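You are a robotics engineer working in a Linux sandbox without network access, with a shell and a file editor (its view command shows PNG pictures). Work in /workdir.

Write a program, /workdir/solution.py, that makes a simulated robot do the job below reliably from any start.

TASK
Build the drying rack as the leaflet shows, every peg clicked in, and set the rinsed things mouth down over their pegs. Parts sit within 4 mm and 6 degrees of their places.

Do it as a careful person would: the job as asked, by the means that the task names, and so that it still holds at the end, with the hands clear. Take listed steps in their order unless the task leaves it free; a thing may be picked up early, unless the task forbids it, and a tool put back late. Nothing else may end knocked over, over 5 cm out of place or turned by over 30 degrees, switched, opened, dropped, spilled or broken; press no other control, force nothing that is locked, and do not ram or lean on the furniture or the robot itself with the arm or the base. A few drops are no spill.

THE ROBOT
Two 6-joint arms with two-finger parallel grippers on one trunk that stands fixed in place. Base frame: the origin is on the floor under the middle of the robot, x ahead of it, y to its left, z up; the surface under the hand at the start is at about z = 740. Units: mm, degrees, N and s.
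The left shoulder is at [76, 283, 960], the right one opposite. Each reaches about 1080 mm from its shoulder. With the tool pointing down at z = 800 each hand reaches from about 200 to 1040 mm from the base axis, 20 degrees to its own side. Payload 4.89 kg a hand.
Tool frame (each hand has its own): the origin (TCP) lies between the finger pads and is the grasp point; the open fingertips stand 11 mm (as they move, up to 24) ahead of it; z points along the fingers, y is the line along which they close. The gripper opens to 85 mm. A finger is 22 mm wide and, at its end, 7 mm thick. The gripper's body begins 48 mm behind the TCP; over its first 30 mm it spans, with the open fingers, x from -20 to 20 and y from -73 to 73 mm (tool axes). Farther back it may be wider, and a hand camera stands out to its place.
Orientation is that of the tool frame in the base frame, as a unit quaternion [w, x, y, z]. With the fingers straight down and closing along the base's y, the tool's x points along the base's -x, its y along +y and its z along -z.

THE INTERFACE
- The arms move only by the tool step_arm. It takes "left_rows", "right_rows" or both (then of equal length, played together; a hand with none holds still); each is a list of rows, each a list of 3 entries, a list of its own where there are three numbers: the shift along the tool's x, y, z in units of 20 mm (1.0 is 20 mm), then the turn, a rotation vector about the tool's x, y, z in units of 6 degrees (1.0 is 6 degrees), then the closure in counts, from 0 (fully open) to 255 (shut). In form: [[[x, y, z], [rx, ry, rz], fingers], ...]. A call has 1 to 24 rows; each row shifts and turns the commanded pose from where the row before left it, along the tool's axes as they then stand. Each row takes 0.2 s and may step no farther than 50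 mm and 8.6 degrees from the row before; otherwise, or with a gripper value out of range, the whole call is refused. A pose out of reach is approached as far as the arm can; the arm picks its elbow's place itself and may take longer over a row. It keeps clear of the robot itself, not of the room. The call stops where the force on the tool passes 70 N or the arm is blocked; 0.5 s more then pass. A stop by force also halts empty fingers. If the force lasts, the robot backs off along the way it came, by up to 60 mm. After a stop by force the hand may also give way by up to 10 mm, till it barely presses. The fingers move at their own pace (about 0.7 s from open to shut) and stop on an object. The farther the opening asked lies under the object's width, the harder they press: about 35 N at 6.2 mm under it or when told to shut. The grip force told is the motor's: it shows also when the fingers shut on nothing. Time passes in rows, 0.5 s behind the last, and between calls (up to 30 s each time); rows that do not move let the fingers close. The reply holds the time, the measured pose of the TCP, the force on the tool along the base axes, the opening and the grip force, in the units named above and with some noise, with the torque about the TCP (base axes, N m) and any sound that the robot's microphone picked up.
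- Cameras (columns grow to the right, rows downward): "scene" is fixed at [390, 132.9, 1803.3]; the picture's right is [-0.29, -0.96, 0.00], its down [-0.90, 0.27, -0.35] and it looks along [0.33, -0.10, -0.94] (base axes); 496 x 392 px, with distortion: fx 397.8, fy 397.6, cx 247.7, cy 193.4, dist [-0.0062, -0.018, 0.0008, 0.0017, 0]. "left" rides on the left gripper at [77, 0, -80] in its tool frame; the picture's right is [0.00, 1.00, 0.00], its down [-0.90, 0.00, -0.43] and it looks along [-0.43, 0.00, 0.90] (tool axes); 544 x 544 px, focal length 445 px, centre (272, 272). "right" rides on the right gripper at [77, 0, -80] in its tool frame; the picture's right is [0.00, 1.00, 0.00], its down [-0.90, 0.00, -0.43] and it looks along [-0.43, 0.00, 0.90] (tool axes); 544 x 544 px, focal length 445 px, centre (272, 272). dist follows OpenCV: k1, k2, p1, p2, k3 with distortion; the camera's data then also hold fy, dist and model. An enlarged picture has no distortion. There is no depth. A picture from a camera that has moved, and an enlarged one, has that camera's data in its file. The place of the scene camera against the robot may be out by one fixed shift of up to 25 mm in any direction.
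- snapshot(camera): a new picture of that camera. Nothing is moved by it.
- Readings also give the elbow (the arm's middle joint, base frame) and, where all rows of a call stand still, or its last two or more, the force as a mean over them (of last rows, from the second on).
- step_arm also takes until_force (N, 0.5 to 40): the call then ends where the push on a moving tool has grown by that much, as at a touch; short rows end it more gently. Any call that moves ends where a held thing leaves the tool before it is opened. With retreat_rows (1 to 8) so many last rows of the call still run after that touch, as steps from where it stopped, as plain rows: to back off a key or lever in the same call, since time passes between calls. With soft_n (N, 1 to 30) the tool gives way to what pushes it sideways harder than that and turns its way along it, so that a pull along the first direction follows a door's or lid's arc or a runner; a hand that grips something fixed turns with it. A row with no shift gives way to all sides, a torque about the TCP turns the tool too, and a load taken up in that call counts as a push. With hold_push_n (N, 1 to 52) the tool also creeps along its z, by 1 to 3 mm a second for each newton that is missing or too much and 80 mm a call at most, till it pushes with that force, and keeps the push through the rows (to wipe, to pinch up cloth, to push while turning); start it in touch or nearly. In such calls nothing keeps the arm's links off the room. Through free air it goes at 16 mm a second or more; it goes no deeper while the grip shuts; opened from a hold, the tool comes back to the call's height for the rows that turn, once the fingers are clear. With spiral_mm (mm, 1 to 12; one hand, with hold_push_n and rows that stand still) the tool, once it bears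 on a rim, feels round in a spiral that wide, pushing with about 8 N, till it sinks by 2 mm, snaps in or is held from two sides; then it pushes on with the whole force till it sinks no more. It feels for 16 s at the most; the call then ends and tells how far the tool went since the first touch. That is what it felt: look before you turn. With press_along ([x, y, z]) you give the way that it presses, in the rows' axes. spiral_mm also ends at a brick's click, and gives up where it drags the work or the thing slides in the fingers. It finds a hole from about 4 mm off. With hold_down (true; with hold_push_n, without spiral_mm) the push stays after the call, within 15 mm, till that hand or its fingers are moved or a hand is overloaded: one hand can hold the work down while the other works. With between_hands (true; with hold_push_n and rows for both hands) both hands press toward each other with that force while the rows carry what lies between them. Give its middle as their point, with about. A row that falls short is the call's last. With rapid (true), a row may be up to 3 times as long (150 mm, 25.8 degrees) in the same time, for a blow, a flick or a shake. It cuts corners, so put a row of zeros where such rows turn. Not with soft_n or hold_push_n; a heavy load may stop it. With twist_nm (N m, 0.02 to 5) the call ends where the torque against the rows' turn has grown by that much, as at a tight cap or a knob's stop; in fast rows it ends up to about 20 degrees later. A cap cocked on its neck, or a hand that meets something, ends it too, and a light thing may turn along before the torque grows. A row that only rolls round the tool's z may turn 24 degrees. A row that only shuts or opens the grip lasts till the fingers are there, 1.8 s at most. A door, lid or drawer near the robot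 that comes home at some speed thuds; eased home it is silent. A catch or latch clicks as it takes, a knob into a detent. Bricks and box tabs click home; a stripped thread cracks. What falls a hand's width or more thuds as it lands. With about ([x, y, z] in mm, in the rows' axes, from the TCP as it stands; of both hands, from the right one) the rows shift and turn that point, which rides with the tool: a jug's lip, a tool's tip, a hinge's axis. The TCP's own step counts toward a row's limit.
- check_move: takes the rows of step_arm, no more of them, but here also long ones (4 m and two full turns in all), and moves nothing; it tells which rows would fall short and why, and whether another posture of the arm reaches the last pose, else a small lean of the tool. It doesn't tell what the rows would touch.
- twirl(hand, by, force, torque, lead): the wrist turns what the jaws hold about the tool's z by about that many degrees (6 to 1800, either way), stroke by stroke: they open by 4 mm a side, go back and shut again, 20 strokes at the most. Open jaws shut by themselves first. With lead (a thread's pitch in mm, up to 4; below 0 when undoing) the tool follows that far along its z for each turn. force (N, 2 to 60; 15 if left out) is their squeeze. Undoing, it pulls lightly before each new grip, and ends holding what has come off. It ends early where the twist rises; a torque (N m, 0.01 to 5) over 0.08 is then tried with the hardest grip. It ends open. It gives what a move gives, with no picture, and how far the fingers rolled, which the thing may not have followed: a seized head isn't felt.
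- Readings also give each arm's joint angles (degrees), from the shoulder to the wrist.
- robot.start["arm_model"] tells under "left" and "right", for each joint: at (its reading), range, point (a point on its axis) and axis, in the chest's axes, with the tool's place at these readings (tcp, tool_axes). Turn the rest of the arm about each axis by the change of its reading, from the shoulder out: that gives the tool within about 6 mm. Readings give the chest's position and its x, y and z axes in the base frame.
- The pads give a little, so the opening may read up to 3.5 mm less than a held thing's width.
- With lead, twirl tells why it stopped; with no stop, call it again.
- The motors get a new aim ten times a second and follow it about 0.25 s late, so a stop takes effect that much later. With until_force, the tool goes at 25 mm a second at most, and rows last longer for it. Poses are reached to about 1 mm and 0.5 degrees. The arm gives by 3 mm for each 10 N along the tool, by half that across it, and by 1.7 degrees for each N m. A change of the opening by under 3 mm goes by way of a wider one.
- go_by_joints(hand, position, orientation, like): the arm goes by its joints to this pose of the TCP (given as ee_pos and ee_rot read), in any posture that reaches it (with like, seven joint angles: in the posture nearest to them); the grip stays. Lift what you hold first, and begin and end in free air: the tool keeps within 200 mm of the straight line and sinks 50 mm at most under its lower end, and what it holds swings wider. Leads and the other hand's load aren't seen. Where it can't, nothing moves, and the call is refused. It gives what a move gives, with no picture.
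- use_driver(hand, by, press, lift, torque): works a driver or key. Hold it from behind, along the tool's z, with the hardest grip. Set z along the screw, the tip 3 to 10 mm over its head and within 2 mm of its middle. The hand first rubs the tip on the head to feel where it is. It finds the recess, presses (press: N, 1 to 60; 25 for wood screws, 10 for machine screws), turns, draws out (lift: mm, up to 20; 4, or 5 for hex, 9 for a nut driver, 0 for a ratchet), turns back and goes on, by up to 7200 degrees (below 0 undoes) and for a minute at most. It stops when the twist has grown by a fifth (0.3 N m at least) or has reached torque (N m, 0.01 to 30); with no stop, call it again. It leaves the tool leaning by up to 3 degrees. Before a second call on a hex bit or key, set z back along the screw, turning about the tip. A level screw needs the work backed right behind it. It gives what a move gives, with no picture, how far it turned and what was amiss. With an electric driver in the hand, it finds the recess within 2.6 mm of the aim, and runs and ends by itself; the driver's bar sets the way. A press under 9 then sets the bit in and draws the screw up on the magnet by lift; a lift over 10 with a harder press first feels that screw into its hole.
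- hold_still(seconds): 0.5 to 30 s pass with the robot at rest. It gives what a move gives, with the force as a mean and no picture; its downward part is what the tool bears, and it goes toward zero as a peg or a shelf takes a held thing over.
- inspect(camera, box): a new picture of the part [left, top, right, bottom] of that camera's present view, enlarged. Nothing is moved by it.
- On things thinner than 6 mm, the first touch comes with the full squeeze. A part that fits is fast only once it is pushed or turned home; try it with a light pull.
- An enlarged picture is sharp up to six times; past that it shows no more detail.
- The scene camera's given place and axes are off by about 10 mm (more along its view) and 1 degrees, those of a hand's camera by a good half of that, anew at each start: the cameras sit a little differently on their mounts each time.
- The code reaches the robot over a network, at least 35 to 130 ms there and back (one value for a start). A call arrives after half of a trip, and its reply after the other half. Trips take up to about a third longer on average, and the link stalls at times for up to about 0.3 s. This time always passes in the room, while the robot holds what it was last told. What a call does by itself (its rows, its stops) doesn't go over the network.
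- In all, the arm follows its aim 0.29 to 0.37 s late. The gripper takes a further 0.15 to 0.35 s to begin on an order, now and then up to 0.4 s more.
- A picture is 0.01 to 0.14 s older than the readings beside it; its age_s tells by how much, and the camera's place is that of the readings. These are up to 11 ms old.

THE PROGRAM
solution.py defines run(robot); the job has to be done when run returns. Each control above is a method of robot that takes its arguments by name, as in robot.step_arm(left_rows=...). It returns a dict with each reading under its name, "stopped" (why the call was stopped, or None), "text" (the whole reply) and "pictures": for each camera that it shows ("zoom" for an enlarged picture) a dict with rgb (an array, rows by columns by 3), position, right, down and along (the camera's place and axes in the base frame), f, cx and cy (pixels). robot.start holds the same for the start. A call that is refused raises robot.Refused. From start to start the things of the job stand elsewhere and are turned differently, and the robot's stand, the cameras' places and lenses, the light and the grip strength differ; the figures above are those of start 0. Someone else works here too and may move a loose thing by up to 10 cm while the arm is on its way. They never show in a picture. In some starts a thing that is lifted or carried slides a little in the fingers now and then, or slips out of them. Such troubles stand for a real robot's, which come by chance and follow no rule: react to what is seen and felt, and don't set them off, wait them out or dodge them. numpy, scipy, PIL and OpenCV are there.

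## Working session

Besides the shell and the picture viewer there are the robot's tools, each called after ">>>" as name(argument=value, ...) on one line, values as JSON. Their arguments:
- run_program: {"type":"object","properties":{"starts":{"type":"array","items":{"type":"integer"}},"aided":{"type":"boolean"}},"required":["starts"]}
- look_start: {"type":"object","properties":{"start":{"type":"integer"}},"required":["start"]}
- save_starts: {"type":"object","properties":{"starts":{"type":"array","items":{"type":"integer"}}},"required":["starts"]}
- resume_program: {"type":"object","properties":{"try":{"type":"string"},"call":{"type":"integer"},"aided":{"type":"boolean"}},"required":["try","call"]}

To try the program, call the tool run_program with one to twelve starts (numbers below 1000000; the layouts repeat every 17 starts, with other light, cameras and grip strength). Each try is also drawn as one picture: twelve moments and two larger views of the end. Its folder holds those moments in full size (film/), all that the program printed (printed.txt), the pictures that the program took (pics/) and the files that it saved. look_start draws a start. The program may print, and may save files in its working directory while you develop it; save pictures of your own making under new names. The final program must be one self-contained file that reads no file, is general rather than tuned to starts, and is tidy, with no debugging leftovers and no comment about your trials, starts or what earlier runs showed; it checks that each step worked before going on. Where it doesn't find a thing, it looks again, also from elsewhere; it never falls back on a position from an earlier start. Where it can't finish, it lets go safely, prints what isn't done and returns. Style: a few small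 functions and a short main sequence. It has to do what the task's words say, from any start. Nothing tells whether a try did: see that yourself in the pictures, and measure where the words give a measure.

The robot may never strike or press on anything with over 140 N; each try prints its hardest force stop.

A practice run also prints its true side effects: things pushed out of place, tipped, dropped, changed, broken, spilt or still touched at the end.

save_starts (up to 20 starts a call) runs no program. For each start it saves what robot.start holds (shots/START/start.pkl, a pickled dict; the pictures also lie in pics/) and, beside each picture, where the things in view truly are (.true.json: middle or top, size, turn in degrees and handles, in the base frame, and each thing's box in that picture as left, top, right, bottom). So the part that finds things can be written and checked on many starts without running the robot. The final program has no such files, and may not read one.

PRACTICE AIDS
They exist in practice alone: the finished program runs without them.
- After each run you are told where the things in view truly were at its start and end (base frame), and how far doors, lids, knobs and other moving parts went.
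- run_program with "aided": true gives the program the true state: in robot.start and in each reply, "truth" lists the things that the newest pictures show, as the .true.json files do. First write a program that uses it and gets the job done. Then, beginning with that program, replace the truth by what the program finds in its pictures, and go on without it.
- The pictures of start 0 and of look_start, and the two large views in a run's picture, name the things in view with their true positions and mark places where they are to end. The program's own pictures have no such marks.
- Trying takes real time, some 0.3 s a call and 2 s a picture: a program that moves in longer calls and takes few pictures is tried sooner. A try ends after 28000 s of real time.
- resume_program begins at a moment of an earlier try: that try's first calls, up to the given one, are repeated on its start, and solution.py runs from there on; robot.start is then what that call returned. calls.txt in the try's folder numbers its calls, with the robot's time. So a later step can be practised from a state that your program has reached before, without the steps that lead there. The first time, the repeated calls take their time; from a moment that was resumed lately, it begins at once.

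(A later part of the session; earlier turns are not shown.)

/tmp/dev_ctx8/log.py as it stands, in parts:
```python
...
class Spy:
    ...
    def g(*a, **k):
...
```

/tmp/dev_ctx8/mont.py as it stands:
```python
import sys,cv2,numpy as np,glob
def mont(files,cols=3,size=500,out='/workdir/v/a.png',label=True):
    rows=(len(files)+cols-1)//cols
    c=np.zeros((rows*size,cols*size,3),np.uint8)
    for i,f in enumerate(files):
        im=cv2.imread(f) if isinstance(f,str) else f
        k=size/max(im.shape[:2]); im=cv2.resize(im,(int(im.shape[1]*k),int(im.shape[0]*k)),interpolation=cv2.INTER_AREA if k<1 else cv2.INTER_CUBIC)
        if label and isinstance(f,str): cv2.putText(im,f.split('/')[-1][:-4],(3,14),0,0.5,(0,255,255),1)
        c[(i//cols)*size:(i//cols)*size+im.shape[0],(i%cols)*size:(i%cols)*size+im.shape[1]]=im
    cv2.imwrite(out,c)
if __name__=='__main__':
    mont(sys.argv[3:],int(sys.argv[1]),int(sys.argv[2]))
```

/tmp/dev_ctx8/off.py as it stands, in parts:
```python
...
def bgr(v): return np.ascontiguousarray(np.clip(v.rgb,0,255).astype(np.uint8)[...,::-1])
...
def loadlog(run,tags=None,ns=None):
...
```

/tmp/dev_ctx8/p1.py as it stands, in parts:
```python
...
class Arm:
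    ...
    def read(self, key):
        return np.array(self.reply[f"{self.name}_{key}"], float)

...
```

>>> run_program(starts=[78,95,112,129,146,163], aided=true)

```text
start 78: the program ran to its end; ended at 1159 s after 650 calls; force stops 0; side effects: none; picture: runs/035_start78/film.png
truly, at the start (base frame, mm): drip tray middle [615.0, -88.0, 748.0], turned -90.0 degrees; peg deck middle [540.0, 278.0, 765.0], turned -21.0 degrees; rinsed bottle middle [821.0, -372.0, 780.0], turned -140.0 degrees; rinsed bottle middle [722.0, -409.0, 784.0], turned -94.0 degrees; rinsed bottle middle [517.0, -557.0, 780.0], turned 8.0 degrees; rinsed bottle middle [839.0, -446.0, 780.0], turned -155.0 degrees; measuring cup middle [636.0, -321.0, 765.0], turned -97.0 degrees; yellow funnel middle [395.0, -200.0, 768.0], turned -97.0 degrees; lens pot middle [478.0, -88.0, 758.0], turned 62.0 degrees; tall peg middle [817.0, 311.0, 771.0], turned 16.0 degrees; tall peg middle [784.0, 400.0, 771.0], turned 60.0 degrees; tall peg middle [489.0, 87.0, 771.0], turned 157.0 degrees; tall peg middle [789.0, 210.0, 771.0], turned -12.0 degrees; short peg middle [844.0, 228.0, 756.0], turned -130.0 degrees; short peg middle [572.0, 95.0, 756.0], turned -144.0 degrees; short peg middle [766.0, 320.0, 751.0], turned -176.0 degrees
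truly, at the end (base frame, mm): drip tray middle [614.0, -88.0, 748.0], turned -90.0 degrees; peg deck middle [613.0, -89.0, 763.0], turned -90.0 degrees; rinsed bottle middle [821.0, -372.0, 780.0], turned -140.0 degrees; rinsed bottle middle [722.0, -409.0, 784.0], turned -94.0 degrees; rinsed bottle middle [517.0, -557.0, 780.0], turned 8.0 degrees; rinsed bottle middle [839.0, -446.0, 780.0], turned -155.0 degrees; measuring cup middle [636.0, -321.0, 765.0], turned -97.0 degrees; yellow funnel middle [395.0, -200.0, 768.0], turned -97.0 degrees; lens pot middle [478.0, -88.0, 758.0], turned 62.0 degrees; tall peg middle [817.0, 311.0, 771.0], turned 16.0 degrees; tall peg middle [489.0, 87.0, 771.0], turned 157.0 degrees; tall peg middle [789.0, 210.0, 771.0], turned -12.0 degrees; short peg middle [573.0, -89.0, 768.0], turned 150.0 degrees; short peg middle [573.0, -9.0, 768.0], turned -154.0 degrees; short peg middle [773.0, 317.0, 751.0], turned 177.0 degrees; job tray middle [635.0, -363.0, 746.0], turned -81.0 degrees
Trouble: the fingers did not close on the thing.
Trouble: the fingers do not get down to the thing.
Trouble: the fingers do not get down to the thing.
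Trouble: the fingers do not get down to the thing.
Trouble: the fingers do not get down to the thing.
Trouble: the fingers did not close on the thing.
Trouble: the fingers do not get down to the thing.
Gave up: the fingers do not get down to the thing. Not done: tall peg, tall peg, tall peg, tall peg, short peg, bottle, bottle, bottle, bottle, cup, funnel, pot.

start 95: the program ran to its end; ended at 588 s after 318 calls; force stops 0; side effects: none; picture: runs/035_start95/film.png
truly, at the start (base frame, mm): drip tray middle [615.0, -88.0, 748.0], turned -90.0 degrees; peg deck middle [540.0, 277.0, 765.0], turned -21.0 degrees; rinsed bottle middle [821.0, -373.0, 780.0], turned -140.0 degrees; rinsed bottle middle [721.0, -409.0, 784.0], turned -94.0 degrees; rinsed bottle middle [838.0, -447.0, 780.0], turned -155.0 degrees; measuring cup middle [636.0, -321.0, 765.0], turned -97.0 degrees; yellow funnel middle [395.0, -200.0, 768.0], turned -97.0 degrees; lens pot middle [478.0, -88.0, 758.0], turned 62.0 degrees; tall peg middle [817.0, 311.0, 771.0], turned 16.0 degrees; tall peg middle [785.0, 400.0, 771.0], turned 60.0 degrees; tall peg middle [489.0, 87.0, 771.0], turned 157.0 degrees; tall peg middle [790.0, 210.0, 771.0], turned -12.0 degrees; short peg middle [844.0, 228.0, 756.0], turned -130.0 degrees; short peg middle [572.0, 95.0, 756.0], turned -144.0 degrees; short peg middle [766.0, 320.0, 751.0], turned -176.0 degrees; job tray middle [635.0, -363.0, 746.0], turned -81.0 degrees
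truly, at the end (base frame, mm): drip tray middle [615.0, -88.0, 748.0], turned -90.0 degrees; peg deck middle [614.0, -90.0, 763.0], turned -90.0 degrees; rinsed bottle middle [821.0, -373.0, 780.0], turned -140.0 degrees; rinsed bottle middle [721.0, -409.0, 784.0], turned -94.0 degrees; rinsed bottle middle [517.0, -557.0, 780.0], turned 8.0 degrees; rinsed bottle middle [838.0, -447.0, 780.0], turned -155.0 degrees; measuring cup middle [636.0, -321.0, 765.0], turned -97.0 degrees; yellow funnel middle [395.0, -200.0, 768.0], turned -97.0 degrees; lens pot middle [478.0, -88.0, 758.0], turned 62.0 degrees; tall peg middle [817.0, 311.0, 771.0], turned 16.0 degrees; tall peg middle [785.0, 400.0, 771.0], turned 60.0 degrees; tall peg middle [489.0, 87.0, 771.0], turned 157.0 degrees; tall peg middle [790.0, 210.0, 771.0], turned -12.0 degrees; short peg middle [574.0, -90.0, 768.0], turned 142.0 degrees; short peg middle [573.0, -10.0, 768.0], turned -154.0 degrees; short peg middle [574.0, -170.0, 768.0], turned 121.0 degrees
Trouble: stopped in row 1 (left hand): the held thing left the tool; the commanded pose is now the measured one.

start 112: the program ran to its end; ended at 480 s after 265 calls; force stops 0; side effects: none; picture: runs/035_start112/film.png
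truly, at the start (base frame, mm): drip tray middle [615.0, -88.0, 748.0], turned -90.0 degrees; peg deck middle [540.0, 277.0, 765.0], turned -21.0 degrees; rinsed bottle middle [821.0, -373.0, 780.0], turned -140.0 degrees; rinsed bottle middle [721.0, -409.0, 784.0], turned -94.0 degrees; rinsed bottle middle [517.0, -557.0, 780.0], turned 8.0 degrees; rinsed bottle middle [838.0, -447.0, 780.0], turned -155.0 degrees; measuring cup middle [636.0, -321.0, 765.0], turned -97.0 degrees; yellow funnel middle [395.0, -200.0, 768.0], turned -97.0 degrees; lens pot middle [478.0, -88.0, 758.0], turned 62.0 degrees; tall peg middle [817.0, 311.0, 771.0], turned 16.0 degrees; tall peg middle [785.0, 400.0, 771.0], turned 60.0 degrees; tall peg middle [489.0, 87.0, 771.0], turned 157.0 degrees; tall peg middle [790.0, 210.0, 771.0], turned -12.0 degrees; short peg middle [844.0, 228.0, 756.0], turned -130.0 degrees; short peg middle [572.0, 95.0, 756.0], turned -144.0 degrees; short peg middle [766.0, 320.0, 751.0], turned -176.0 degrees
truly, at the end (base frame, mm): drip tray middle [615.0, -88.0, 748.0], turned -90.0 degrees; peg deck middle [615.0, -89.0, 763.0], turned -90.0 degrees; rinsed bottle middle [821.0, -373.0, 780.0], turned -140.0 degrees; rinsed bottle middle [721.0, -409.0, 784.0], turned -94.0 degrees; rinsed bottle middle [517.0, -557.0, 780.0], turned 8.0 degrees; rinsed bottle middle [838.0, -447.0, 780.0], turned -155.0 degrees; measuring cup middle [636.0, -321.0, 765.0], turned -97.0 degrees; yellow funnel middle [395.0, -200.0, 768.0], turned -97.0 degrees; lens pot middle [478.0, -88.0, 758.0], turned 62.0 degrees; tall peg middle [817.0, 311.0, 771.0], turned 16.0 degrees; tall peg middle [785.0, 400.0, 771.0], turned 60.0 degrees; tall peg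 middle [489.0, 87.0, 771.0], turned 157.0 degrees; tall peg middle [790.0, 210.0, 771.0], turned -12.0 degrees; short peg middle [575.0, -89.0, 768.0], turned 150.0 degrees; short peg middle [575.0, -9.0, 768.0], turned -154.0 degrees; short peg middle [575.0, -169.0, 768.0], turned -2.0 degrees

start 129: the program ran to its end; ended at 454 s after 260 calls; force stops 0; side effects: none; picture: runs/035_start129/film.png
truly, at the start (base frame, mm): drip tray middle [615.0, -88.0, 748.0], turned -90.0 degrees; peg deck middle [540.0, 277.0, 765.0], turned -21.0 degrees; rinsed bottle middle [821.0, -373.0, 780.0], turned -140.0 degrees; rinsed bottle middle [721.0, -409.0, 784.0], turned -94.0 degrees; rinsed bottle middle [517.0, -557.0, 780.0], turned 8.0 degrees; rinsed bottle middle [838.0, -447.0, 780.0], turned -155.0 degrees; measuring cup middle [636.0, -321.0, 765.0], turned -97.0 degrees; yellow funnel middle [395.0, -200.0, 768.0], turned -97.0 degrees; lens pot middle [478.0, -88.0, 758.0], turned 62.0 degrees; tall peg middle [817.0, 311.0, 771.0], turned 16.0 degrees; tall peg middle [785.0, 400.0, 771.0], turned 60.0 degrees; tall peg middle [489.0, 87.0, 771.0], turned 157.0 degrees; tall peg middle [790.0, 210.0, 771.0], turned -12.0 degrees; short peg middle [844.0, 228.0, 756.0], turned -130.0 degrees; short peg middle [572.0, 95.0, 756.0], turned -144.0 degrees; short peg middle [766.0, 320.0, 751.0], turned -176.0 degrees
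truly, at the end (base frame, mm): drip tray middle [615.0, -88.0, 748.0], turned -90.0 degrees; peg deck middle [617.0, -88.0, 763.0], turned -90.0 degrees; rinsed bottle middle [821.0, -373.0, 780.0], turned -140.0 degrees; rinsed bottle middle [721.0, -409.0, 784.0], turned -94.0 degrees; rinsed bottle middle [517.0, -557.0, 780.0], turned 8.0 degrees; rinsed bottle middle [838.0, -447.0, 780.0], turned -155.0 degrees; measuring cup middle [636.0, -321.0, 765.0], turned -97.0 degrees; yellow funnel middle [395.0, -200.0, 768.0], turned -97.0 degrees; lens pot middle [478.0, -88.0, 758.0], turned 62.0 degrees; tall peg middle [817.0, 311.0, 771.0], turned 16.0 degrees; tall peg middle [785.0, 400.0, 771.0], turned 60.0 degrees; tall peg middle [489.0, 87.0, 771.0], turned 157.0 degrees; tall peg middle [790.0, 210.0, 771.0], turned -12.0 degrees; short peg middle [578.0, -88.0, 768.0], turned 149.0 degrees; short peg middle [577.0, -8.0, 768.0], turned -153.0 degrees; short peg middle [577.0, -168.0, 768.0], turned 22.0 degrees

start 146: the program ran to its end; ended at 492 s after 273 calls; force stops 0; side effects: none; picture: runs/035_start146/film.png
truly, at the start (base frame, mm): drip tray middle [615.0, -88.0, 748.0], turned -90.0 degrees; peg deck middle [540.0, 277.0, 765.0], turned -21.0 degrees; rinsed bottle middle [821.0, -373.0, 780.0], turned -140.0 degrees; rinsed bottle middle [721.0, -409.0, 784.0], turned -94.0 degrees; rinsed bottle middle [517.0, -557.0, 780.0], turned 8.0 degrees; rinsed bottle middle [838.0, -447.0, 780.0], turned -155.0 degrees; measuring cup middle [636.0, -321.0, 765.0], turned -97.0 degrees; yellow funnel middle [395.0, -200.0, 768.0], turned -97.0 degrees; lens pot middle [478.0, -88.0, 758.0], turned 62.0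 degrees; tall peg middle [817.0, 311.0, 771.0], turned 16.0 degrees; tall peg middle [785.0, 400.0, 771.0], turned 60.0 degrees; tall peg middle [489.0, 87.0, 771.0], turned 157.0 degrees; tall peg middle [790.0, 210.0, 771.0], turned -12.0 degrees; short peg middle [844.0, 228.0, 756.0], turned -130.0 degrees; short peg middle [572.0, 95.0, 756.0], turned -144.0 degrees; short peg middle [766.0, 320.0, 751.0], turned -176.0 degrees
truly, at the end (base frame, mm): drip tray middle [615.0, -88.0, 748.0], turned -90.0 degrees; peg deck middle [615.0, -88.0, 763.0], turned -90.0 degrees; rinsed bottle middle [821.0, -373.0, 780.0], turned -140.0 degrees; rinsed bottle middle [721.0, -409.0, 784.0], turned -94.0 degrees; rinsed bottle middle [517.0, -557.0, 780.0], turned 8.0 degrees; rinsed bottle middle [838.0, -447.0, 780.0], turned -155.0 degrees; measuring cup middle [636.0, -321.0, 765.0], turned -97.0 degrees; yellow funnel middle [395.0, -200.0, 768.0], turned -97.0 degrees; lens pot middle [478.0, -88.0, 758.0], turned 62.0 degrees; short peg middle [575.0, -88.0, 768.0], turned 149.0 degrees; short peg middle [575.0, -8.0, 768.0], turned -154.0 degrees; short peg middle [576.0, -168.0, 768.0], turned 0.0 degrees; job tray middle [635.0, -363.0, 746.0], turned -81.0 degrees

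start 163: the program ran to its end; ended at 462 s after 256 calls; force stops 0; side effects: none; picture: runs/035_start163/film.png
truly, at the start (base frame, mm): drip tray middle [615.0, -88.0, 748.0], turned -90.0 degrees; peg deck middle [540.0, 277.0, 765.0], turned -21.0 degrees; rinsed bottle middle [821.0, -373.0, 780.0], turned -140.0 degrees; rinsed bottle middle [721.0, -409.0, 784.0], turned -94.0 degrees; rinsed bottle middle [838.0, -447.0, 780.0], turned -155.0 degrees; measuring cup middle [636.0, -321.0, 765.0], turned -97.0 degrees; yellow funnel middle [395.0, -200.0, 768.0], turned -97.0 degrees; lens pot middle [478.0, -88.0, 758.0], turned 62.0 degrees; tall peg middle [817.0, 311.0, 771.0], turned 16.0 degrees; tall peg middle [785.0, 400.0, 771.0], turned 60.0 degrees; tall peg middle [489.0, 87.0, 771.0], turned 157.0 degrees; tall peg middle [790.0, 210.0, 771.0], turned -12.0 degrees; short peg middle [844.0, 228.0, 756.0], turned -130.0 degrees; short peg middle [572.0, 95.0, 756.0], turned -144.0 degrees; short peg middle [766.0, 320.0, 751.0], turned -176.0 degrees; job tray middle [635.0, 247.0, 749.0], turned -100.0 degrees
truly, at the end (base frame, mm): drip tray middle [615.0, -88.0, 748.0], turned -90.0 degrees; peg deck middle [615.0, -90.0, 763.0], turned -90.0 degrees; rinsed bottle middle [821.0, -373.0, 780.0], turned -140.0 degrees; rinsed bottle middle [721.0, -409.0, 784.0], turned -94.0 degrees; rinsed bottle middle [517.0, -557.0, 780.0], turned 8.0 degrees; rinsed bottle middle [838.0, -447.0, 780.0], turned -155.0 degrees; measuring cup middle [636.0, -321.0, 765.0], turned -97.0 degrees; yellow funnel middle [395.0, -200.0, 768.0], turned -97.0 degrees; lens pot middle [478.0, -88.0, 758.0], turned 62.0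 degrees; tall peg middle [817.0, 311.0, 771.0], turned 16.0 degrees; tall peg middle [785.0, 400.0, 771.0], turned 60.0 degrees; tall peg middle [489.0, 87.0, 771.0], turned 157.0 degrees; tall peg middle [790.0, 210.0, 771.0], turned -12.0 degrees; short peg middle [575.0, -90.0, 768.0], turned 150.0 degrees; short peg middle [575.0, -10.0, 768.0], turned -154.0 degrees; short peg middle [575.0, -170.0, 768.0], turned -1.0 degrees
```

```bash
cd /workdir; grep -n "!!" runs/035_*/log.txt | cut -c1-220; cat dev/q.sh
```

```text
runs/035_start78/log.txt:239: 185   320s    !! take the fingers did not close on the thing
runs/035_start78/log.txt:240: 185   320s   !! pick the fingers did not close on the thing
runs/035_start78/log.txt:332: 263   459s    !! take the fingers do not get down to the thing
runs/035_start78/log.txt:333: 263   459s   !! pick the fingers do not get down to the thing
runs/035_start78/log.txt:428: 343   600s    !! take the fingers do not get down to the thing
runs/035_start78/log.txt:429: 343   600s   !! pick the fingers do not get down to the thing
runs/035_start78/log.txt:522: 422   739s    !! take the fingers do not get down to the thing
runs/035_start78/log.txt:523: 422   739s   !! pick the fingers do not get down to the thing
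runs/035_start78/log.txt:614: 498   874s    !! take the fingers do not get down to the thing
runs/035_start78/log.txt:615: 498   874s   !! pick the fingers do not get down to the thing
runs/035_start78/log.txt:701: 569  1010s    !! take the fingers did not close on the thing
runs/035_start78/log.txt:702: 569  1010s   !! pick the fingers did not close on the thing
runs/035_start78/log.txt:793: 645  1147s    !! take the fingers do not get down to the thing
runs/035_start78/log.txt:794: 645  1147s   !! pick the fingers do not get down to the thing
runs/035_start78/log.txt:795: 645  1147s  !! persist the fingers do not get down to the thing
runs/035_start95/log.txt:250: 193   361s   !! put_down stopped in row 1 (left hand): the held thing left the tool; the commanded pose is now the measured one
#!/bin/bash
# q.sh RUN FROM TO [all]: log lines between two call numbers
f=/workdir/runs/$1/log.txt
awk -v a=$2 -v b=$3 '($1+0==$1 && $2 ~ /s$/){n=$1} n>=a && n<=b' $f | { [ -n "$4" ] && cat || grep -v '^ *[0-9]* *[0-9]*s *\. '; } | sed 's/the commanded pose is now the measured one//; s/stopped in row/row/; s/the force on the tool changed by as much as was asked/touch/' | cut -c1-${W:-230}
```

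```bash
cd /workdir; W=210 dev/q.sh 035_start78 165 190 all; echo ......; W=210 dev/q.sh 035_start78 240 266 all; echo ......; W=210 dev/q.sh 035_start78 320 345 all
```

```text
 165   274s      > left {'hold_push_n': 16} [572.7 -89.4 789.6] F [ 0.   1.2 15.7] gap 12.5 | heard: snap
 165   274s   let_go 
 166   275s      . left 1 {} [572.7 -89.4 789.6] F [ 0.8 -0.1  0.4] gap 30.4
 167   277s      . left 3 {} [572.7 -89.3 794.1] F [-0.5  0.1  0.2] gap 30.4
 168   278s      . left 3 {} [572.1 -88.3 863.3] F [-0.1  0.1 -0.4] gap 30.4
 168   278s  verify 
 169   281s     . left 7 {} [ 524.  -103.3  891.6] F [ 0.   0.2 -1. ] gap 84.9
 171   285s     . left 17 {} [607.6 -54.  891.5] F [-0.4  0.   0.5] gap 84.9
 173   285s   follow_deck 
 173   285s    = deck [611.4 -89.4 760. ] yaw -90.0 tilt 0.0 | true [613.0, -89.0, 763.0] -90.0 0 cpu 0.1
 173   285s      rated 0.84 short peg [571.6 -89.4 768.2] tilt 0 err [-1.4 -0.4  0.2] ttilt 0
 173   285s      misfit 0.07 [0.2 0.  0.2] 0.0
 173   285s   = short peg [571.4 -89.4 768. ] tilt 0 err [-1.6 -0.4  0. ] ttilt 0 cpu 0.9
 173   285s persist install ('short peg', 6)
 173   285s  examine short peg [765.2 319.6 753. ]
 174   290s     . left 16 {} [768.8 343.8 886.4] F [ 0.1 -0.5 -0.7] gap 84.9
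 176   294s     . left 18 {} [742.  310.1 884.5] F [ 0.9  0.8 -0.6] gap 84.9
 177   294s      rated 0.60 short peg [765.3 319.8 751.5] tilt 94 err [-0.7 -0.2  0.5] ttilt 95
 177   294s      bar shift [-0.  1.  0.]
 177   294s   = short peg [765.3 319.8 751.2] tilt 94 err [-0.7 -0.2  0.2] ttilt 95 rated 0.54 cpu 1.4
 177   294s  plan 
 177   294s   = left w-55 at [766.2 319.2 773.7] tilt 15 gap 50 cost 26 -> None cpu 9.6
 177   294s  pick 
 178   311s     . left 23 {} [744.4 322.5 849.7] F [ 0.5 -0.2 -0.6] gap 49.4
 179   311s      rated 1.29 short peg [765.8 320.5 753.4] tilt 96 err [-0.2  0.5  2.4] ttilt 95
 179   311s   take short peg [765.5 320.3 751.2] tilt 96 err [-0.5  0.3  0.2] ttilt 95
 180   314s      . left 2 {'until_force': 8} [760.3 318.9 794.5] F [0.6 0.5 0.5] gap 49.4
 181   315s      . left 1 {'until_force': 4} [762.7 319.  788.1] F [-0.9  0.8 -0.8] gap 49.4
 182   316s      . left 1 {'until_force': 4} [762.3 319.1 787.8] F [-0.1 -0.7 -0.4] gap 49.4
 183   317s      . left 1 {'until_force': 4} [764.8 318.9 779.5] F [ 0.   0.1 -0.1] gap 49.4
 184   318s      . left 1 {'until_force': 4} [766.4 318.6 773. ] F [0.1 0.4 0.7] gap 49.4
 185   320s      . left 1 {} [766.2 318.7 774.8] F [-1.4  0.3  4.1] gap 24.3
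 185   320s    !! take the fingers did not close on the thing
 185   320s   !! pick the fingers did not close on the thing
 185   320s  free_hands 
 185   320s   let_go 
 186   321s      . left 1 {} [766.1 318.7 774.9] F [ 0.2 -0.3 -0.3] gap 38.9
 187   323s      . left 3 {} [762.8 318.6 784.8] F [ 0.1  0.9 -0.6] gap 38.9
 188   324s      . left 3 {} [744.5 319.2 848.8] F [0.4 0.4 0.2] gap 38.9
 189   330s     . left 24 {} [ 510.2  483.3 1008.6] F [ 0.  -1.   0.4] gap 85.4
 190   332s     . left 9 {} [ 430.3  539.8 1050.9] F [0.  0.7 0.1] gap 85.4
 190   332s  survey 
......
 240   416s     . left 10 {} [745.6 297.4 886.2] F [-0.3 -0.6  0.4] gap 85.4
 242   420s     . left 18 {} [758.1 340.3 882.9] F [-0.2  0.1 -0.2] gap 85.4
 243   420s      rated 0.74 short peg [765.2 316.3 751.7] tilt 94 err [-0.8 -0.7  0.7] ttilt 95
 243   420s      bar shift [-0.   1.5  0. ]
 243   420s   = short peg [765.2 316.3 751.2] tilt 94 err [-0.8 -0.7  0.2] ttilt 95 rated 0.69 cpu 1.3
 243   420s  plan 
 243   420s   = left w-99 at [768.2 314.4 772.4] tilt 10 gap 50 cost 23 -> None cpu 9.3
 243   420s  pick 
 244   437s     . left 24 {} [755.4 319.2 884.8] F [ 0.4  0.1 -0.2] gap 50.3
 245   439s     . left 8 {} [755.8 313.9 850.1] F [ 1.1 -0.3 -0.7] gap 50.1
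 246   439s      rated 1.20 short peg [765.5 317.  754.1] tilt 96 err [-0.5  0.   3.1] ttilt 95
 246   439s   take short peg [764.9 316.7 751.2] tilt 96 err [-1.1 -0.3  0.2] ttilt 95
 247   443s      . left 2 {'until_force': 8} [761.8 313.8 792.9] F [-0.4 -0.2  0.7] gap 50.1
 248   444s      . left 1 {'until_force': 4} [764.7 313.3 788. ] F [-0.4 -0.3  1.1] gap 50.1
 249   445s      . left 1 {'until_force': 4} [765.5 314.2 786.7] F [-0.7 -0.1  0.8] gap 50.1
 250   446s      . left 1 {'until_force': 4} [764.6 313.2 787.7] F [ 0.7 -0.4  0.6] gap 50.1
 251   446s      . left 1 {'until_force': 4} [765.  314.8 786.5] F [ 0.2  0.5 -0.5] gap 50.1
 252   448s      > left {'until_force': 4} [766.3 314.7 782.5] F [1.7 0.7 0.4] gap 50.4 | row 1 (left hand): touch; the commanded pose now lies on the row's line, as far along as the tool got
 253   448s      . left 1 {'until_force': 4} [765.5 313.  787.3] F [-0.1  0.4 -1.1] gap 50.4
 254   449s      . left 1 {'until_force': 4} [766.3 313.8 787.2] F [ 0.8  0.7 -0.2] gap 50.4
 255   451s      > left {'until_force': 4} [767.6 313.2 782.7] F [0.  0.1 1.7] gap 50.4 | row 1 (left hand): touch; the commanded pose now lies on the row's line, as far along as the tool got
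 256   452s      . left 1 {'until_force': 4} [763.1 313.8 785.9] F [-0.3 -0.3  0.9] gap 50.4
 257   452s      . left 1 {'until_force': 4} [763.8 314.4 786.7] F [-0.7 -0.3  0.5] gap 50.4
 258   454s      > left {'until_force': 4} [764.4 314.9 782.9] F [0.5 0.7 1.6] gap 50.4 | row 1 (left hand): touch; the commanded pose now lies on the row's line, as far along as the tool got
 259   455s      . left 1 {'until_force': 4} [764.7 312.8 786.2] F [ 0.3  1.1 -0.1] gap 50.0
 260   456s      . left 1 {'until_force': 4} [764.8 312.9 787.3] F [ 0.6 -0.4  0.3] gap 50.5
 261   457s      > left {'until_force': 4} [765.9 312.7 782.5] F [-0.6 -0.2  0.6] gap 50.5 | row 1 (left hand): touch; the commanded pose now lies on the row's line, as far along as the tool got
 262   458s      . left 1 {'until_force': 4} [764.9 315.3 787.3] F [-0.2  1.3  0.2] gap 50.5
 263   459s      > left {'until_force': 4} [766.6 315.6 782.9] F [ 0.5 -0.3  1.2] gap 50.5 | row 1 (left hand): touch; the commanded pose now lies on the row's line, as far along as the tool got
 263   459s    !! take the fingers do not get down to the thing
 263   459s   !! pick the fingers do not get down to the thing
 263   459s  free_hands 
 263   459s   let_go 
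 264   460s      . left 1 {} [766.5 315.6 782.9] F [ 0.  -0.5 -0.6] gap 64.3
 265   461s      . left 2 {} [764.  315.4 794.3] F [-0.2  0.3 -0.1] gap 64.3
 266   463s      . left 3 {} [751.3 311.4 861.9] F [0.5 0.1 0.3] gap 64.3
......
 320   560s     . left 18 {} [756.6 339.  884.8] F [ 0.1  0.4 -0.6] gap 84.9
 321   560s      rated 0.80 short peg [766.1 316.2 751.5] tilt 95 err [-0.9  0.2  0.5] ttilt 95
 321   560s      bar shift [0.  1.5 0. ]
 321   560s   = short peg [766.1 316.2 751.1] tilt 95 err [-0.9  0.2  0.1] ttilt 95 rated 0.76 cpu 1.3
 321   560s  plan 
 321   560s   = left w-100 at [769.1 314.2 772.4] tilt 10 gap 50 cost 23 -> None cpu 9.2
 321   560s  pick 
 322   576s     . left 24 {} [755.  320.9 887.4] F [ 1.4 -0.2  0.2] gap 50.6
 323   578s     . left 8 {} [755.8 314.  852.3] F [ 0.1  0.3 -0.1] gap 50.6
 324   578s      rated 1.24 short peg [766.2 316.7 754. ] tilt 95 err [-0.8  0.7  3. ] ttilt 95
 324   578s   take short peg [765.8 316.7 751.1] tilt 95 err [-1.2  0.7  0.1] ttilt 95
 325   582s      . left 2 {'until_force': 8} [763.3 313.7 792.9] F [ 0.7 -0.3  0.4] gap 50.6
 326   583s      . left 1 {'until_force': 4} [766.7 314.1 786.8] F [-0.1  0.5  0.5] gap 50.6
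 327   584s      . left 1 {'until_force': 4} [766.5 314.5 787.4] F [-0.1  0.1 -0.1] gap 50.6
 328   585s      . left 1 {'until_force': 4} [765.4 314.4 786.5] F [ 0.2  0.1 -0.6] gap 50.6
 329   586s      . left 1 {'until_force': 4} [765.4 314.6 787.1] F [ 0.2 -0.8  0.4] gap 50.6
 330   587s      > left {'until_force': 4} [766.9 314.2 782.3] F [0.1 0.4 1.8] gap 50.6 | row 1 (left hand): touch; the commanded pose now lies on the row's line, as far along as the tool got
 331   588s      . left 1 {'until_force': 4} [768.5 314.  787.5] F [ 0.1 -0.5  0.5] gap 50.6
 332   589s      . left 1 {'until_force': 4} [767.4 313.4 787.5] F [ 0.1 -0.2  0.3] gap 50.6
 333   590s      > left {'until_force': 4} [767.5 313.9 782.3] F [-0.3 -0.1  0.5] gap 50.6 | row 1 (left hand): touch; the commanded pose now lies on the row's line, as far along as the tool got
 334   591s      . left 1 {'until_force': 4} [764.9 315.6 787. ] F [-0.3 -0.1 -0.3] gap 50.6
 335   592s      . left 1 {'until_force': 4} [764.  314.9 786.2] F [-0.6  0.2 -0.5] gap 50.6
 336   593s      . left 1 {'until_force': 4} [764.5 314.4 786.4] F [-1.3  0.6 -1.5] gap 50.6
 337   594s      > left {'until_force': 4} [765.8 314.6 782.3] F [ 0.7 -0.1  1.1] gap 50.6 | row 1 (left hand): touch; the commanded pose now lies on the row's line, as far along as the tool got
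 338   595s      . left 1 {'until_force': 4} [765.7 312.3 787.5] F [ 0.6  0.8 -0.4] gap 50.6
 339   596s      . left 1 {'until_force': 4} [765.4 313.  787.3] F [0.8 0.4 0.4] gap 50.6
 340   597s      > left {'until_force': 4} [766.  312.7 782.3] F [ 0.5 -0.2  2. ] gap 50.6 | row 1 (left hand): touch; the commanded pose now lies on the row's line, as far along as the tool got
 341   598s      . left 1 {'until_force': 4} [765.7 316.2 787.2] F [-0.7 -0.1 -0.4] gap 50.6
 342   599s      . left 1 {'until_force': 4} [766.5 315.2 787.1] F [ 0.5  0.2 -0.1] gap 50.6
 343   600s      > left {'until_force': 4} [768.1 315.2 782.3] F [1.3 0.2 0.8] gap 50.6 | row 1 (left hand): touch; the commanded pose now lies on the row's line, as far along as the tool got
 343   600s    !! take the fingers do not get down to the thing
 343   600s   !! pick the fingers do not get down to the thing
 343   600s  free_hands 
 343   600s   let_go 
 344   602s      . left 1 {} [768.1 315.2 782.3] F [-0.6  0.8  0.9] gap 64.1
 345   603s      . left 2 {} [765.3 315.4 793.5] F [-0.1  0.1 -0.1] gap 64.1
```

```bash
cd /workdir; cat dev/log.py; for s in 95 112 129 146 163; do echo == $s; grep -n "take" runs/035_start$s/log.txt | head -12 | cut -c1-200; done
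```

```text
# ================================================================ dev-only logging
import sys as _sys, pickle as _pk, time as _time, functools as _ft, traceback as _tb
np.set_printoptions(precision=1, suppress=True, linewidth=220)
LOG = dict(k=0, n=0, t=0.0, depth=0, truth=[], f=open('log.txt', 'w'), states={}, views=[], tag='')
KN = {'tall peg': TALL_PEG, 'short peg': SHORT_PEG, 'yellow funnel': FUNNEL, 'lens pot': POT, 'measuring cup': CUP, 'rinsed bottle': BOTTLE}
KK = {k.name: k for k in KN.values()}
def L(*a):
    print(f"{LOG['n']:4d} {LOG['t']:5.0f}s " + ' ' * LOG['depth'] + ' '.join(str(x) for x in a), file=LOG['f'], flush=True)
class Spy:
    def __init__(s, robot):
        s._r, s.start, s.Refused = robot, robot.start, robot.Refused
        LOG['truth'] = robot.start.get('truth') or []
    def __getattr__(s, name):
        f = getattr(s._r, name)
        def call(**k):
            try:
                r = f(**k)
            except s.Refused as e:
                L('REFUSED', name, e); raise
            LOG['n'] += 1
            LOG['t'] = r.get('t', LOG['t'])
            if r.get('truth'): LOG['truth'] = r['truth']
            if name == 'step_arm':
                h = 'left' if 'left_rows' in k else 'right'
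                o = {a: b for a, b in k.items() if 'rows' not in a and a != 'press_along'}
                extra = [l for l in r['text'].split('\n') if l and not l.startswith(('t:', 'left_', 'right_', 'chest', 'truth', 'left joints', 'right joints'))]
                if r['stopped'] or 'hold_push_n' in o or any(w in r['text'] for w in ('heard', 'out of reach')):
                    L('  >', h, o, np.array(r[h + '_ee_pos']), 'F', np.array(r[h + '_ft_force']), 'gap', r[h + '_finger_gap'], '|', ' '.join(extra)[:330])
                elif VERBOSE:
                    L('  .', h, len(k[h + '_rows']), o, np.array(r[h + '_ee_pos']), 'F', np.array(r[h + '_ft_force']), 'gap', r[h + '_finger_gap'])
            return r
        return call
VERBOSE = True
def tr(kind, p):
    c = [t for t in LOG['truth'] if KN.get(t['name']) is kind]
    if not c: return 'no truth'
    t = min(c, key=lambda t: np.linalg.norm(np.array(t['centre']) - p))
    return f"err {p - np.array(t['centre'])} ttilt {t['tilt']}"
def tdeck(pose):
    c = [t for t in LOG['truth'] if t['name'] == 'peg deck']
    s = f"deck {pose[0]} yaw {yaw_of(pose):.1f} tilt {angle(pose[1][:, 2], Z):.1f}"
    return s + (f" | true {c[0]['centre']} {c[0]['yaw']} {c[0]['tilt']}" if c else '')
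def th(t): return f"{t.kind.name} {t.pose[0]} tilt {angle(t.axis, Z):.0f} {tr(t.kind, t.pose[0])}"
def st(s):
    if not s or s.arm is None: return 'None'
    return f"{s.arm.name} w{s.worth:.0f} at {s.pose[0]} tilt {angle(s.pose[1][:, 2], -Z):.0f} gap {s.gap} cost {s.grip.cost:.0f}"
def wrap(name, before=None, after=None):
    f = globals()[name]
    @_ft.wraps(f)
    def g(*a, **k):
        L(name, before(*a, **k) if before else ''); LOG['depth'] += 1; old = LOG['tag']; LOG['tag'] = name; t0 = _time.process_time()
        try:
            r = f(*a, **k)
        except Trouble as e:
            L('!!', name, e); raise
        finally:
            LOG['depth'] -= 1; LOG['tag'] = old
        if after: L(' =', after(r, *a, **k), f'cpu {_time.process_time() - t0:.1f}')
        return r
    globals()[name] = g
def held(arm): return f"{arm.name} held {arm.held.pose[0]} ax {arm.held.axis * 57.3} {th(Thing(arm.held.kind, chain(arm.pose, arm.held.pose)))} gap {arm.read('finger_gap')}"
def state(b):
    return dict(deck=b.deck, home=b.deck_home, fix=[b.fixtures.get(s) for s in (BAR_TRAY, PLAIN_TRAY, LEAFLET)], loose=[(t.kind.name, t.pose) for t in b.loose],
                done=[(k.name, h) for k, h in b.done], arms=[(a.gap, a.lens, a.balance) for a in b.arms], start={k: b.arms[0].robot.start[k] for k in ('chest position', 'arm_model')}, n=LOG['n'], k=LOG['k'])
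def dump():
    _pk.dump(dict(states=LOG['states'], views=LOG['views']), open('log.pkl', 'wb'))
def keep(b, step, *a, **k):
    LOG['k'] += step is install
    LOG['states'][LOG['n']] = state(b); dump()
    return f"{step.__name__} {a and (a[0][0].name, a[0][1])}"
_V = View.__init__
def _init(self, picture, arm):
    _V(self, picture, arm); self.n = LOG['n']
    LOG['views'].append(dict(n=LOG['n'], tag=LOG['tag'], hand=arm.name, lens=arm.lens, balance=arm.balance, truth=LOG['truth'], pose=arm.pose,
                             held=[a.held and (a.held.kind.name, a.held.pose, a.pose) for a in LOG['bench'].arms], pic={k: v for k, v in picture.items() if k != 'rgb'}))
View.__init__ = _init
_B = Bench.__init__
def _binit(self, robot):
    if RESUME: robot.start = {**RESUME['start'], **robot.start}
    _B(self, robot); LOG['bench'] = self
    if RESUME:
        s = RESUME; LOG['n'] = s['n']
        self.deck, self.deck_home = s['deck'], s['home']
        self.fixtures = {k: p for k, p in zip((BAR_TRAY, PLAIN_TRAY, LEAFLET), s['fix']) if p}
        self.loose = [Thing(KK[n], p) for n, p in s['loose']]; self.done = [(KK[n], h) for n, h in s['done']]
        for a, v in zip(self.arms, s['arms']): a.gap, a.lens, a.balance = v
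Bench.__init__ = _binit
RESUME = None
ONLY = None
_persist = persist
def persist(bench, step, *a, **k):
    if RESUME and (step is seat_deck and bench.deck or step is survey and bench.fixtures or step is install and LOG['k'] < RESUME.get('k', len(RESUME['done']) + 1)): return
    if ONLY and step is install and JOBS.index(a[0]) not in ONLY: return
    return _persist(bench, step, *a, **k)
wrap('persist', keep)
wrap('seat_deck'); wrap('free_hands')
wrap('calibrate', None, lambda r, arm, v: f"{arm.name} {len(v)} lens {np.round(arm.lens, 2).tolist()} {tdeck(r)}")
wrap('sight_drip_tray', None, lambda r, arm: f"{r and (r[0], round(yaw_of(r), 1))} {[(t['centre'], t['yaw']) for t in LOG['truth'] if t['name'] == 'drip tray']}")
wrap('carry_deck')
wrap('survey', None, lambda r, b: tdeck(b.deck) + ''.join(f"\n        {t.kind.name} {t.pose[0]} tilt {angle(t.axis, Z):.0f}" for t in b.loose) + ''.join(f"\n        fix {p[0]} {yaw_of(p):.0f}" for p in b.fixtures.values()))
wrap('examine', lambda b, t: f"{t.kind.name} {t.pose[0]}", lambda r, b, t: f"{th(t)} rated {t.rated(r):.2f}")
wrap('rummage', lambda b, p: p, lambda r, b, p: [k.name for k in b.lacking()])
wrap('plan', None, lambda r, *a: f"{st(r[0])} -> {st(r[1])}")
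wrap('pick')
_fb = follow_bar
def follow_bar(b, v, p):
    a = b.fixtures[BAR_TRAY]; _fb(b, v, p); d = (b.fixtures[BAR_TRAY][0] - a[0]) @ a[1]
    if a is not b.fixtures[BAR_TRAY]: L('   bar shift', d)
wrap('take', lambda arm, t, g: th(t), lambda r, arm, *a: held(arm))
wrap('check_hold', None, lambda r, arm, *a: held(arm))
wrap('hand_over'); wrap('put_down'); wrap('set_on_rack'); wrap('press_peg', lambda arm, seat: f"seat {seat[0]}"); wrap('lower_onto_peg', lambda arm, seat: f"seat {seat[0]}"); wrap('true_up'); wrap('let_go')
wrap('follow_deck', None, lambda r, b, v: tdeck(b.deck))
wrap('verify', None, lambda r, b, t, job: th(Thing(job[0], b.goal(job))))
_misfit = Bench.misfit
def misfit(self, t, job):
    m = _misfit(self, t, job)
    if m < 10: L('   misfit', f'{m:.2f}', t.pose[0] - self.goal(job)[0], f'{angle(t.axis, Z):.1f}')
    return m
Bench.misfit = misfit
_rated = Thing.rated
def rated(self, views):
    r = _rated(self, views)
    if _sys._getframe(1).f_code.co_name in ('pick', 'check_hold', 'verify', 'identify') and (r > 0.25 or LOG['tag'] not in ('examine', 'rummage')) or _sys._getframe(1).f_code.co_name == 'gather' and r > 0.1: L('   rated', f"{r:.2f}", th(self))
    return r
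Thing.rated = rated
_run = run
def run(robot):
    try:
        _run(Spy(robot))
    except BaseException:
        L(_tb.format_exc()); raise
    finally:
        L('END'); dump()
# ---- drop injection (practice only): DROPS = {kind name: probability}
DROPS = {}
_rng = np.random.default_rng()
_step = Arm.step
def _dropstep(self, rows, **options):
    d = LOG.get('drop')
    if d is not None and self.held and not options and len(rows) > 1 and self.grips and not LOG['bench'].other(self).held:
        if d >= len(rows):
            LOG['drop'] = d - len(rows)
        else:
            LOG['drop'] = None
            wide = counts(min(OPEN, self.read('finger_gap') + 8))
            _step(self, (rows[:d] + [[r[0], r[1], wide] for r in rows[d:d + 3]] + [[[0, 0, 0], [0, 0, 0], wide]] * 2)[-24:] if d < 19 else rows[:d] + [[[0, 0, 0], [0, 0, 0], wide]])
            _step(self, [[[0, 0, 0], [0, 0, 0], wide]] * 3)
            _step(self, [[[0, 0, 0], [0, 0, 0], counts(self.gap)]])
            L('INJECTED DROP', self.held.kind.name, self.pose[0], 'grips', self.grips)
            raise Trouble('injected drop')
    return _step(self, rows, **options)
Arm.step = _dropstep
_persist2 = persist
def persist(bench, step, *a, **k):
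    LOG['drop'] = None
    if step is install and a[0] not in bench.done and _rng.random() < DROPS.get(a[0][0].name, 0):
        LOG['drop'] = int(_rng.integers(0, 22 if a[0][0].name in ('tall peg', 'short peg', 'funnel') else 55))
    return _persist2(bench, step, *a, **k)
== 95
138: 123   232s   take short peg [571.1  95.1 756.9] tilt 0 err [-0.9  0.1  0.9] ttilt 0
188: 154   281s   take short peg [843.7 228.1 756.5] tilt 0 err [-0.3  0.1  0.5] ttilt 0
239: 185   344s   take short peg [766.  319.9 751.1] tilt 95 err [-0.  -0.1  0.1] ttilt 95
329: 258   490s   take short peg [549.1 204.5 751.1] tilt 95 err [-0.9  0.5  0.1] ttilt 95
352: 274   518s   take short peg [460.  120.1 899.3] tilt 45 err [-0.   0.1  0.3] ttilt 46
== 112
130: 115   221s   take short peg [571.2  94.8 756.2] tilt 0 err [-0.8 -0.2  0.2] ttilt 0
183: 149   272s   take short peg [843.5 227.8 756.6] tilt 0 err [-0.5 -0.2  0.6] ttilt 0
235: 181   337s   take short peg [766.1 319.5 751.2] tilt 94 err [ 0.1 -0.5  0.2] ttilt 95
267: 205   381s   take short peg [417.9   0.9 747.1] tilt 95 err [-1.1 -0.1  0.1] ttilt 95
288: 219   410s   take short peg [460.4 120.  900.4] tilt 45 err [ 0.4  0.  -0.6] ttilt 43
== 129
126: 111   197s   take short peg [572.   94.6 756.6] tilt 0 err [-0.  -0.4  0.6] ttilt 0
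179: 145   248s   take short peg [844.6 227.7 756.1] tilt 0 err [ 0.6 -0.3  0.1] ttilt 0
231: 177   312s   take short peg [766.9 319.3 751.2] tilt 94 err [ 0.9 -0.7  0.2] ttilt 95
263: 201   356s   take short peg [421.3  -1.2 747.1] tilt 95 err [ 0.3 -0.2  0.1] ttilt 95
282: 213   382s   take short peg [461.4 119.3 899.5] tilt 45 err [-0.6  0.3  0.5] ttilt 45
== 146
138: 122   230s   take short peg [572.2  95.1 756.2] tilt 0 err [0.2 0.1 0.2] ttilt 0
191: 156   282s   take short peg [844.6 228.2 756.1] tilt 0 err [0.6 0.2 0.1] ttilt 0
241: 186   342s   take short peg [766.9 319.7 751.1] tilt 95 err [ 0.9 -0.3  0.1] ttilt 95
273: 210   387s   take short peg [420.6   1.  747.2] tilt 94 err [ 0.6 -0.   0.2] ttilt 95
296: 226   419s   take short peg [458.7 119.6 899.3] tilt 45 err [-0.3 -0.4  0.3] ttilt 45
== 163
126: 110   200s   take short peg [570.9  94.4 756.8] tilt 0 err [-1.1 -0.6  0.8] ttilt 0
175: 140   248s   take short peg [843.7 227.4 756.8] tilt 0 err [-0.3 -0.6  0.8] ttilt 0
232: 177   319s   take short peg [765.9 319.4 751.2] tilt 95 err [-0.1 -0.6  0.2] ttilt 95
264: 201   364s   take short peg [419.2  -0.2 747.2] tilt 94 err [-0.8 -0.2  0.2] ttilt 95
282: 212   391s   take short peg [457.  117.8 902. ] tilt 45 err [-2.  -2.2  2. ] ttilt 45
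```

```bash
cd /workdir; grep -n "bar shift\|= left w\|= right w\|fix \[6[0-9.]* 2" runs/035_start78/log.txt | cut -c1-150; cat > /tmp/c.py <<'EOF'
exec(open('/workdir/dev/off.py').read())
V,S=loadlog('035_start78',tags=('examine','pick'))
print(sorted(V))
ims=[]
for n in [k for k in sorted(V) if k>174]:
    v=V[n]
    tr=[t for t in v.truth if t['name']=='job tray' and t['centre'][1]>0]
    pg=[t for t in v.truth if t['name']=='short peg' and t['centre'][1]>250]
    print(n,v.tag,[(t['centre'],t['yaw']) for t in tr],[(t['centre'],t['yaw'],t['tilt']) for t in pg])
for n in (175,177,179,241,243,246):
    im=(255*(bgr(V[n])/255.)**.6).astype(np.uint8); ims.append(cv2.resize(im,(500,500)))
cv2.imwrite('/workdir/v/g.png',np.vstack([np.hstack(ims[:3]),np.hstack(ims[3:])]))
EOF
python3 /tmp/c.py
```

```text
108:        fix [632.6 247.3 740. ] -100
122: 110   189s   = left w18 at [570.5  95.  778.9] tilt 0 gap 30.5 cost 0 -> left w18 at [571.9  -7.8 790.7] tilt 0 gap 30.5 cost 0 cpu 1.2
174: 143   240s   = left w17 at [843.3 228.4 779.4] tilt 0 gap 30.5 cost 0 -> left w17 at [571.5 -88.5 790.7] tilt 0 gap 30.5 cost 0 cpu 1.0
225: 177   294s      bar shift [-0.  1.  0.]
228: 177   294s   = left w-55 at [766.2 319.2 773.7] tilt 15 gap 50 cost 26 -> None cpu 9.6
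299:        fix [634.7 250.8 740. ] -99
306: 243   420s      bar shift [-0.   1.5  0. ]
309: 243   420s   = left w-99 at [768.2 314.4 772.4] tilt 10 gap 50 cost 23 -> None cpu 9.3
393:        fix [635.7 250.7 740. ] -99
400: 321   560s      bar shift [0.  1.5 0. ]
403: 321   560s   = left w-100 at [769.1 314.2 772.4] tilt 10 gap 50 cost 23 -> None cpu 9.2
488:        fix [636.6 250.7 740. ] -99
495: 401   702s      bar shift [0.  1.3 0. ]
498: 401   702s   = left w-109 at [769.9 313.9 772.4] tilt 10 gap 37 cost 23 -> None cpu 7.2
583:        fix [637.7 250.8 740. ] -99
590: 480   840s      bar shift [0.  1.7 0. ]
593: 480   840s   = left w-99 at [771.8 313.8 772.4] tilt 10 gap 50 cost 23 -> None cpu 9.9
675:        fix [639.2 250.7 740. ] -100
682: 556   977s      bar shift [-0.   1.5  0. ]
685: 556   977s   = left w-109 at [772.8 313.3 772.4] tilt 10 gap 37 cost 23 -> None cpu 9.1
762:        fix [638.8 251.5 740. ] -99
769: 627  1114s      bar shift [0.  1.5 0. ]
772: 627  1114s   = left w-102 at [771.3 316.5 771.1] tilt 16 gap 42 cost 21 -> None cpu 6.7
[108, 110, 112, 140, 143, 145, 175, 177, 179, 241, 243, 246, 319, 321, 324, 399, 401, 404, 478, 480, 482, 554, 556, 559, 625, 627, 630]
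175 examine [] [([766.0, 320.0, 751.0], -176.0, 95)]
177 examine [] [([766.0, 320.0, 751.0], -176.0, 95)]
179 pick [] [([766.0, 320.0, 751.0], -176.0, 95)]
241 examine [] [([766.0, 317.0, 751.0], 178.0, 95)]
243 examine [] [([766.0, 317.0, 751.0], 178.0, 95)]
246 pick [] [([766.0, 317.0, 751.0], 178.0, 95)]
319 examine [] [([767.0, 316.0, 751.0], 178.0, 95)]
321 examine [] [([767.0, 316.0, 751.0], 178.0, 95)]
324 pick [] [([767.0, 316.0, 751.0], 178.0, 95)]
399 examine [] [([768.0, 316.0, 751.0], -173.0, 95)]
401 examine [] [([768.0, 316.0, 751.0], -173.0, 95)]
404 pick [] [([768.0, 316.0, 751.0], -173.0, 95)]
478 examine [] [([769.0, 316.0, 751.0], -175.0, 95)]
480 examine [] [([769.0, 316.0, 751.0], -175.0, 95)]
482 pick [] [([769.0, 316.0, 751.0], -175.0, 95)]
554 examine [] [([771.0, 315.0, 751.0], 178.0, 95)]
556 examine [] [([771.0, 315.0, 751.0], 178.0, 95)]
559 pick [] [([771.0, 315.0, 751.0], 178.0, 95)]
625 examine [] [([770.0, 318.0, 751.0], 177.0, 95)]
627 examine [] [([770.0, 318.0, 751.0], 177.0, 95)]
630 pick [] [([770.0, 318.0, 751.0], 177.0, 95)]
```

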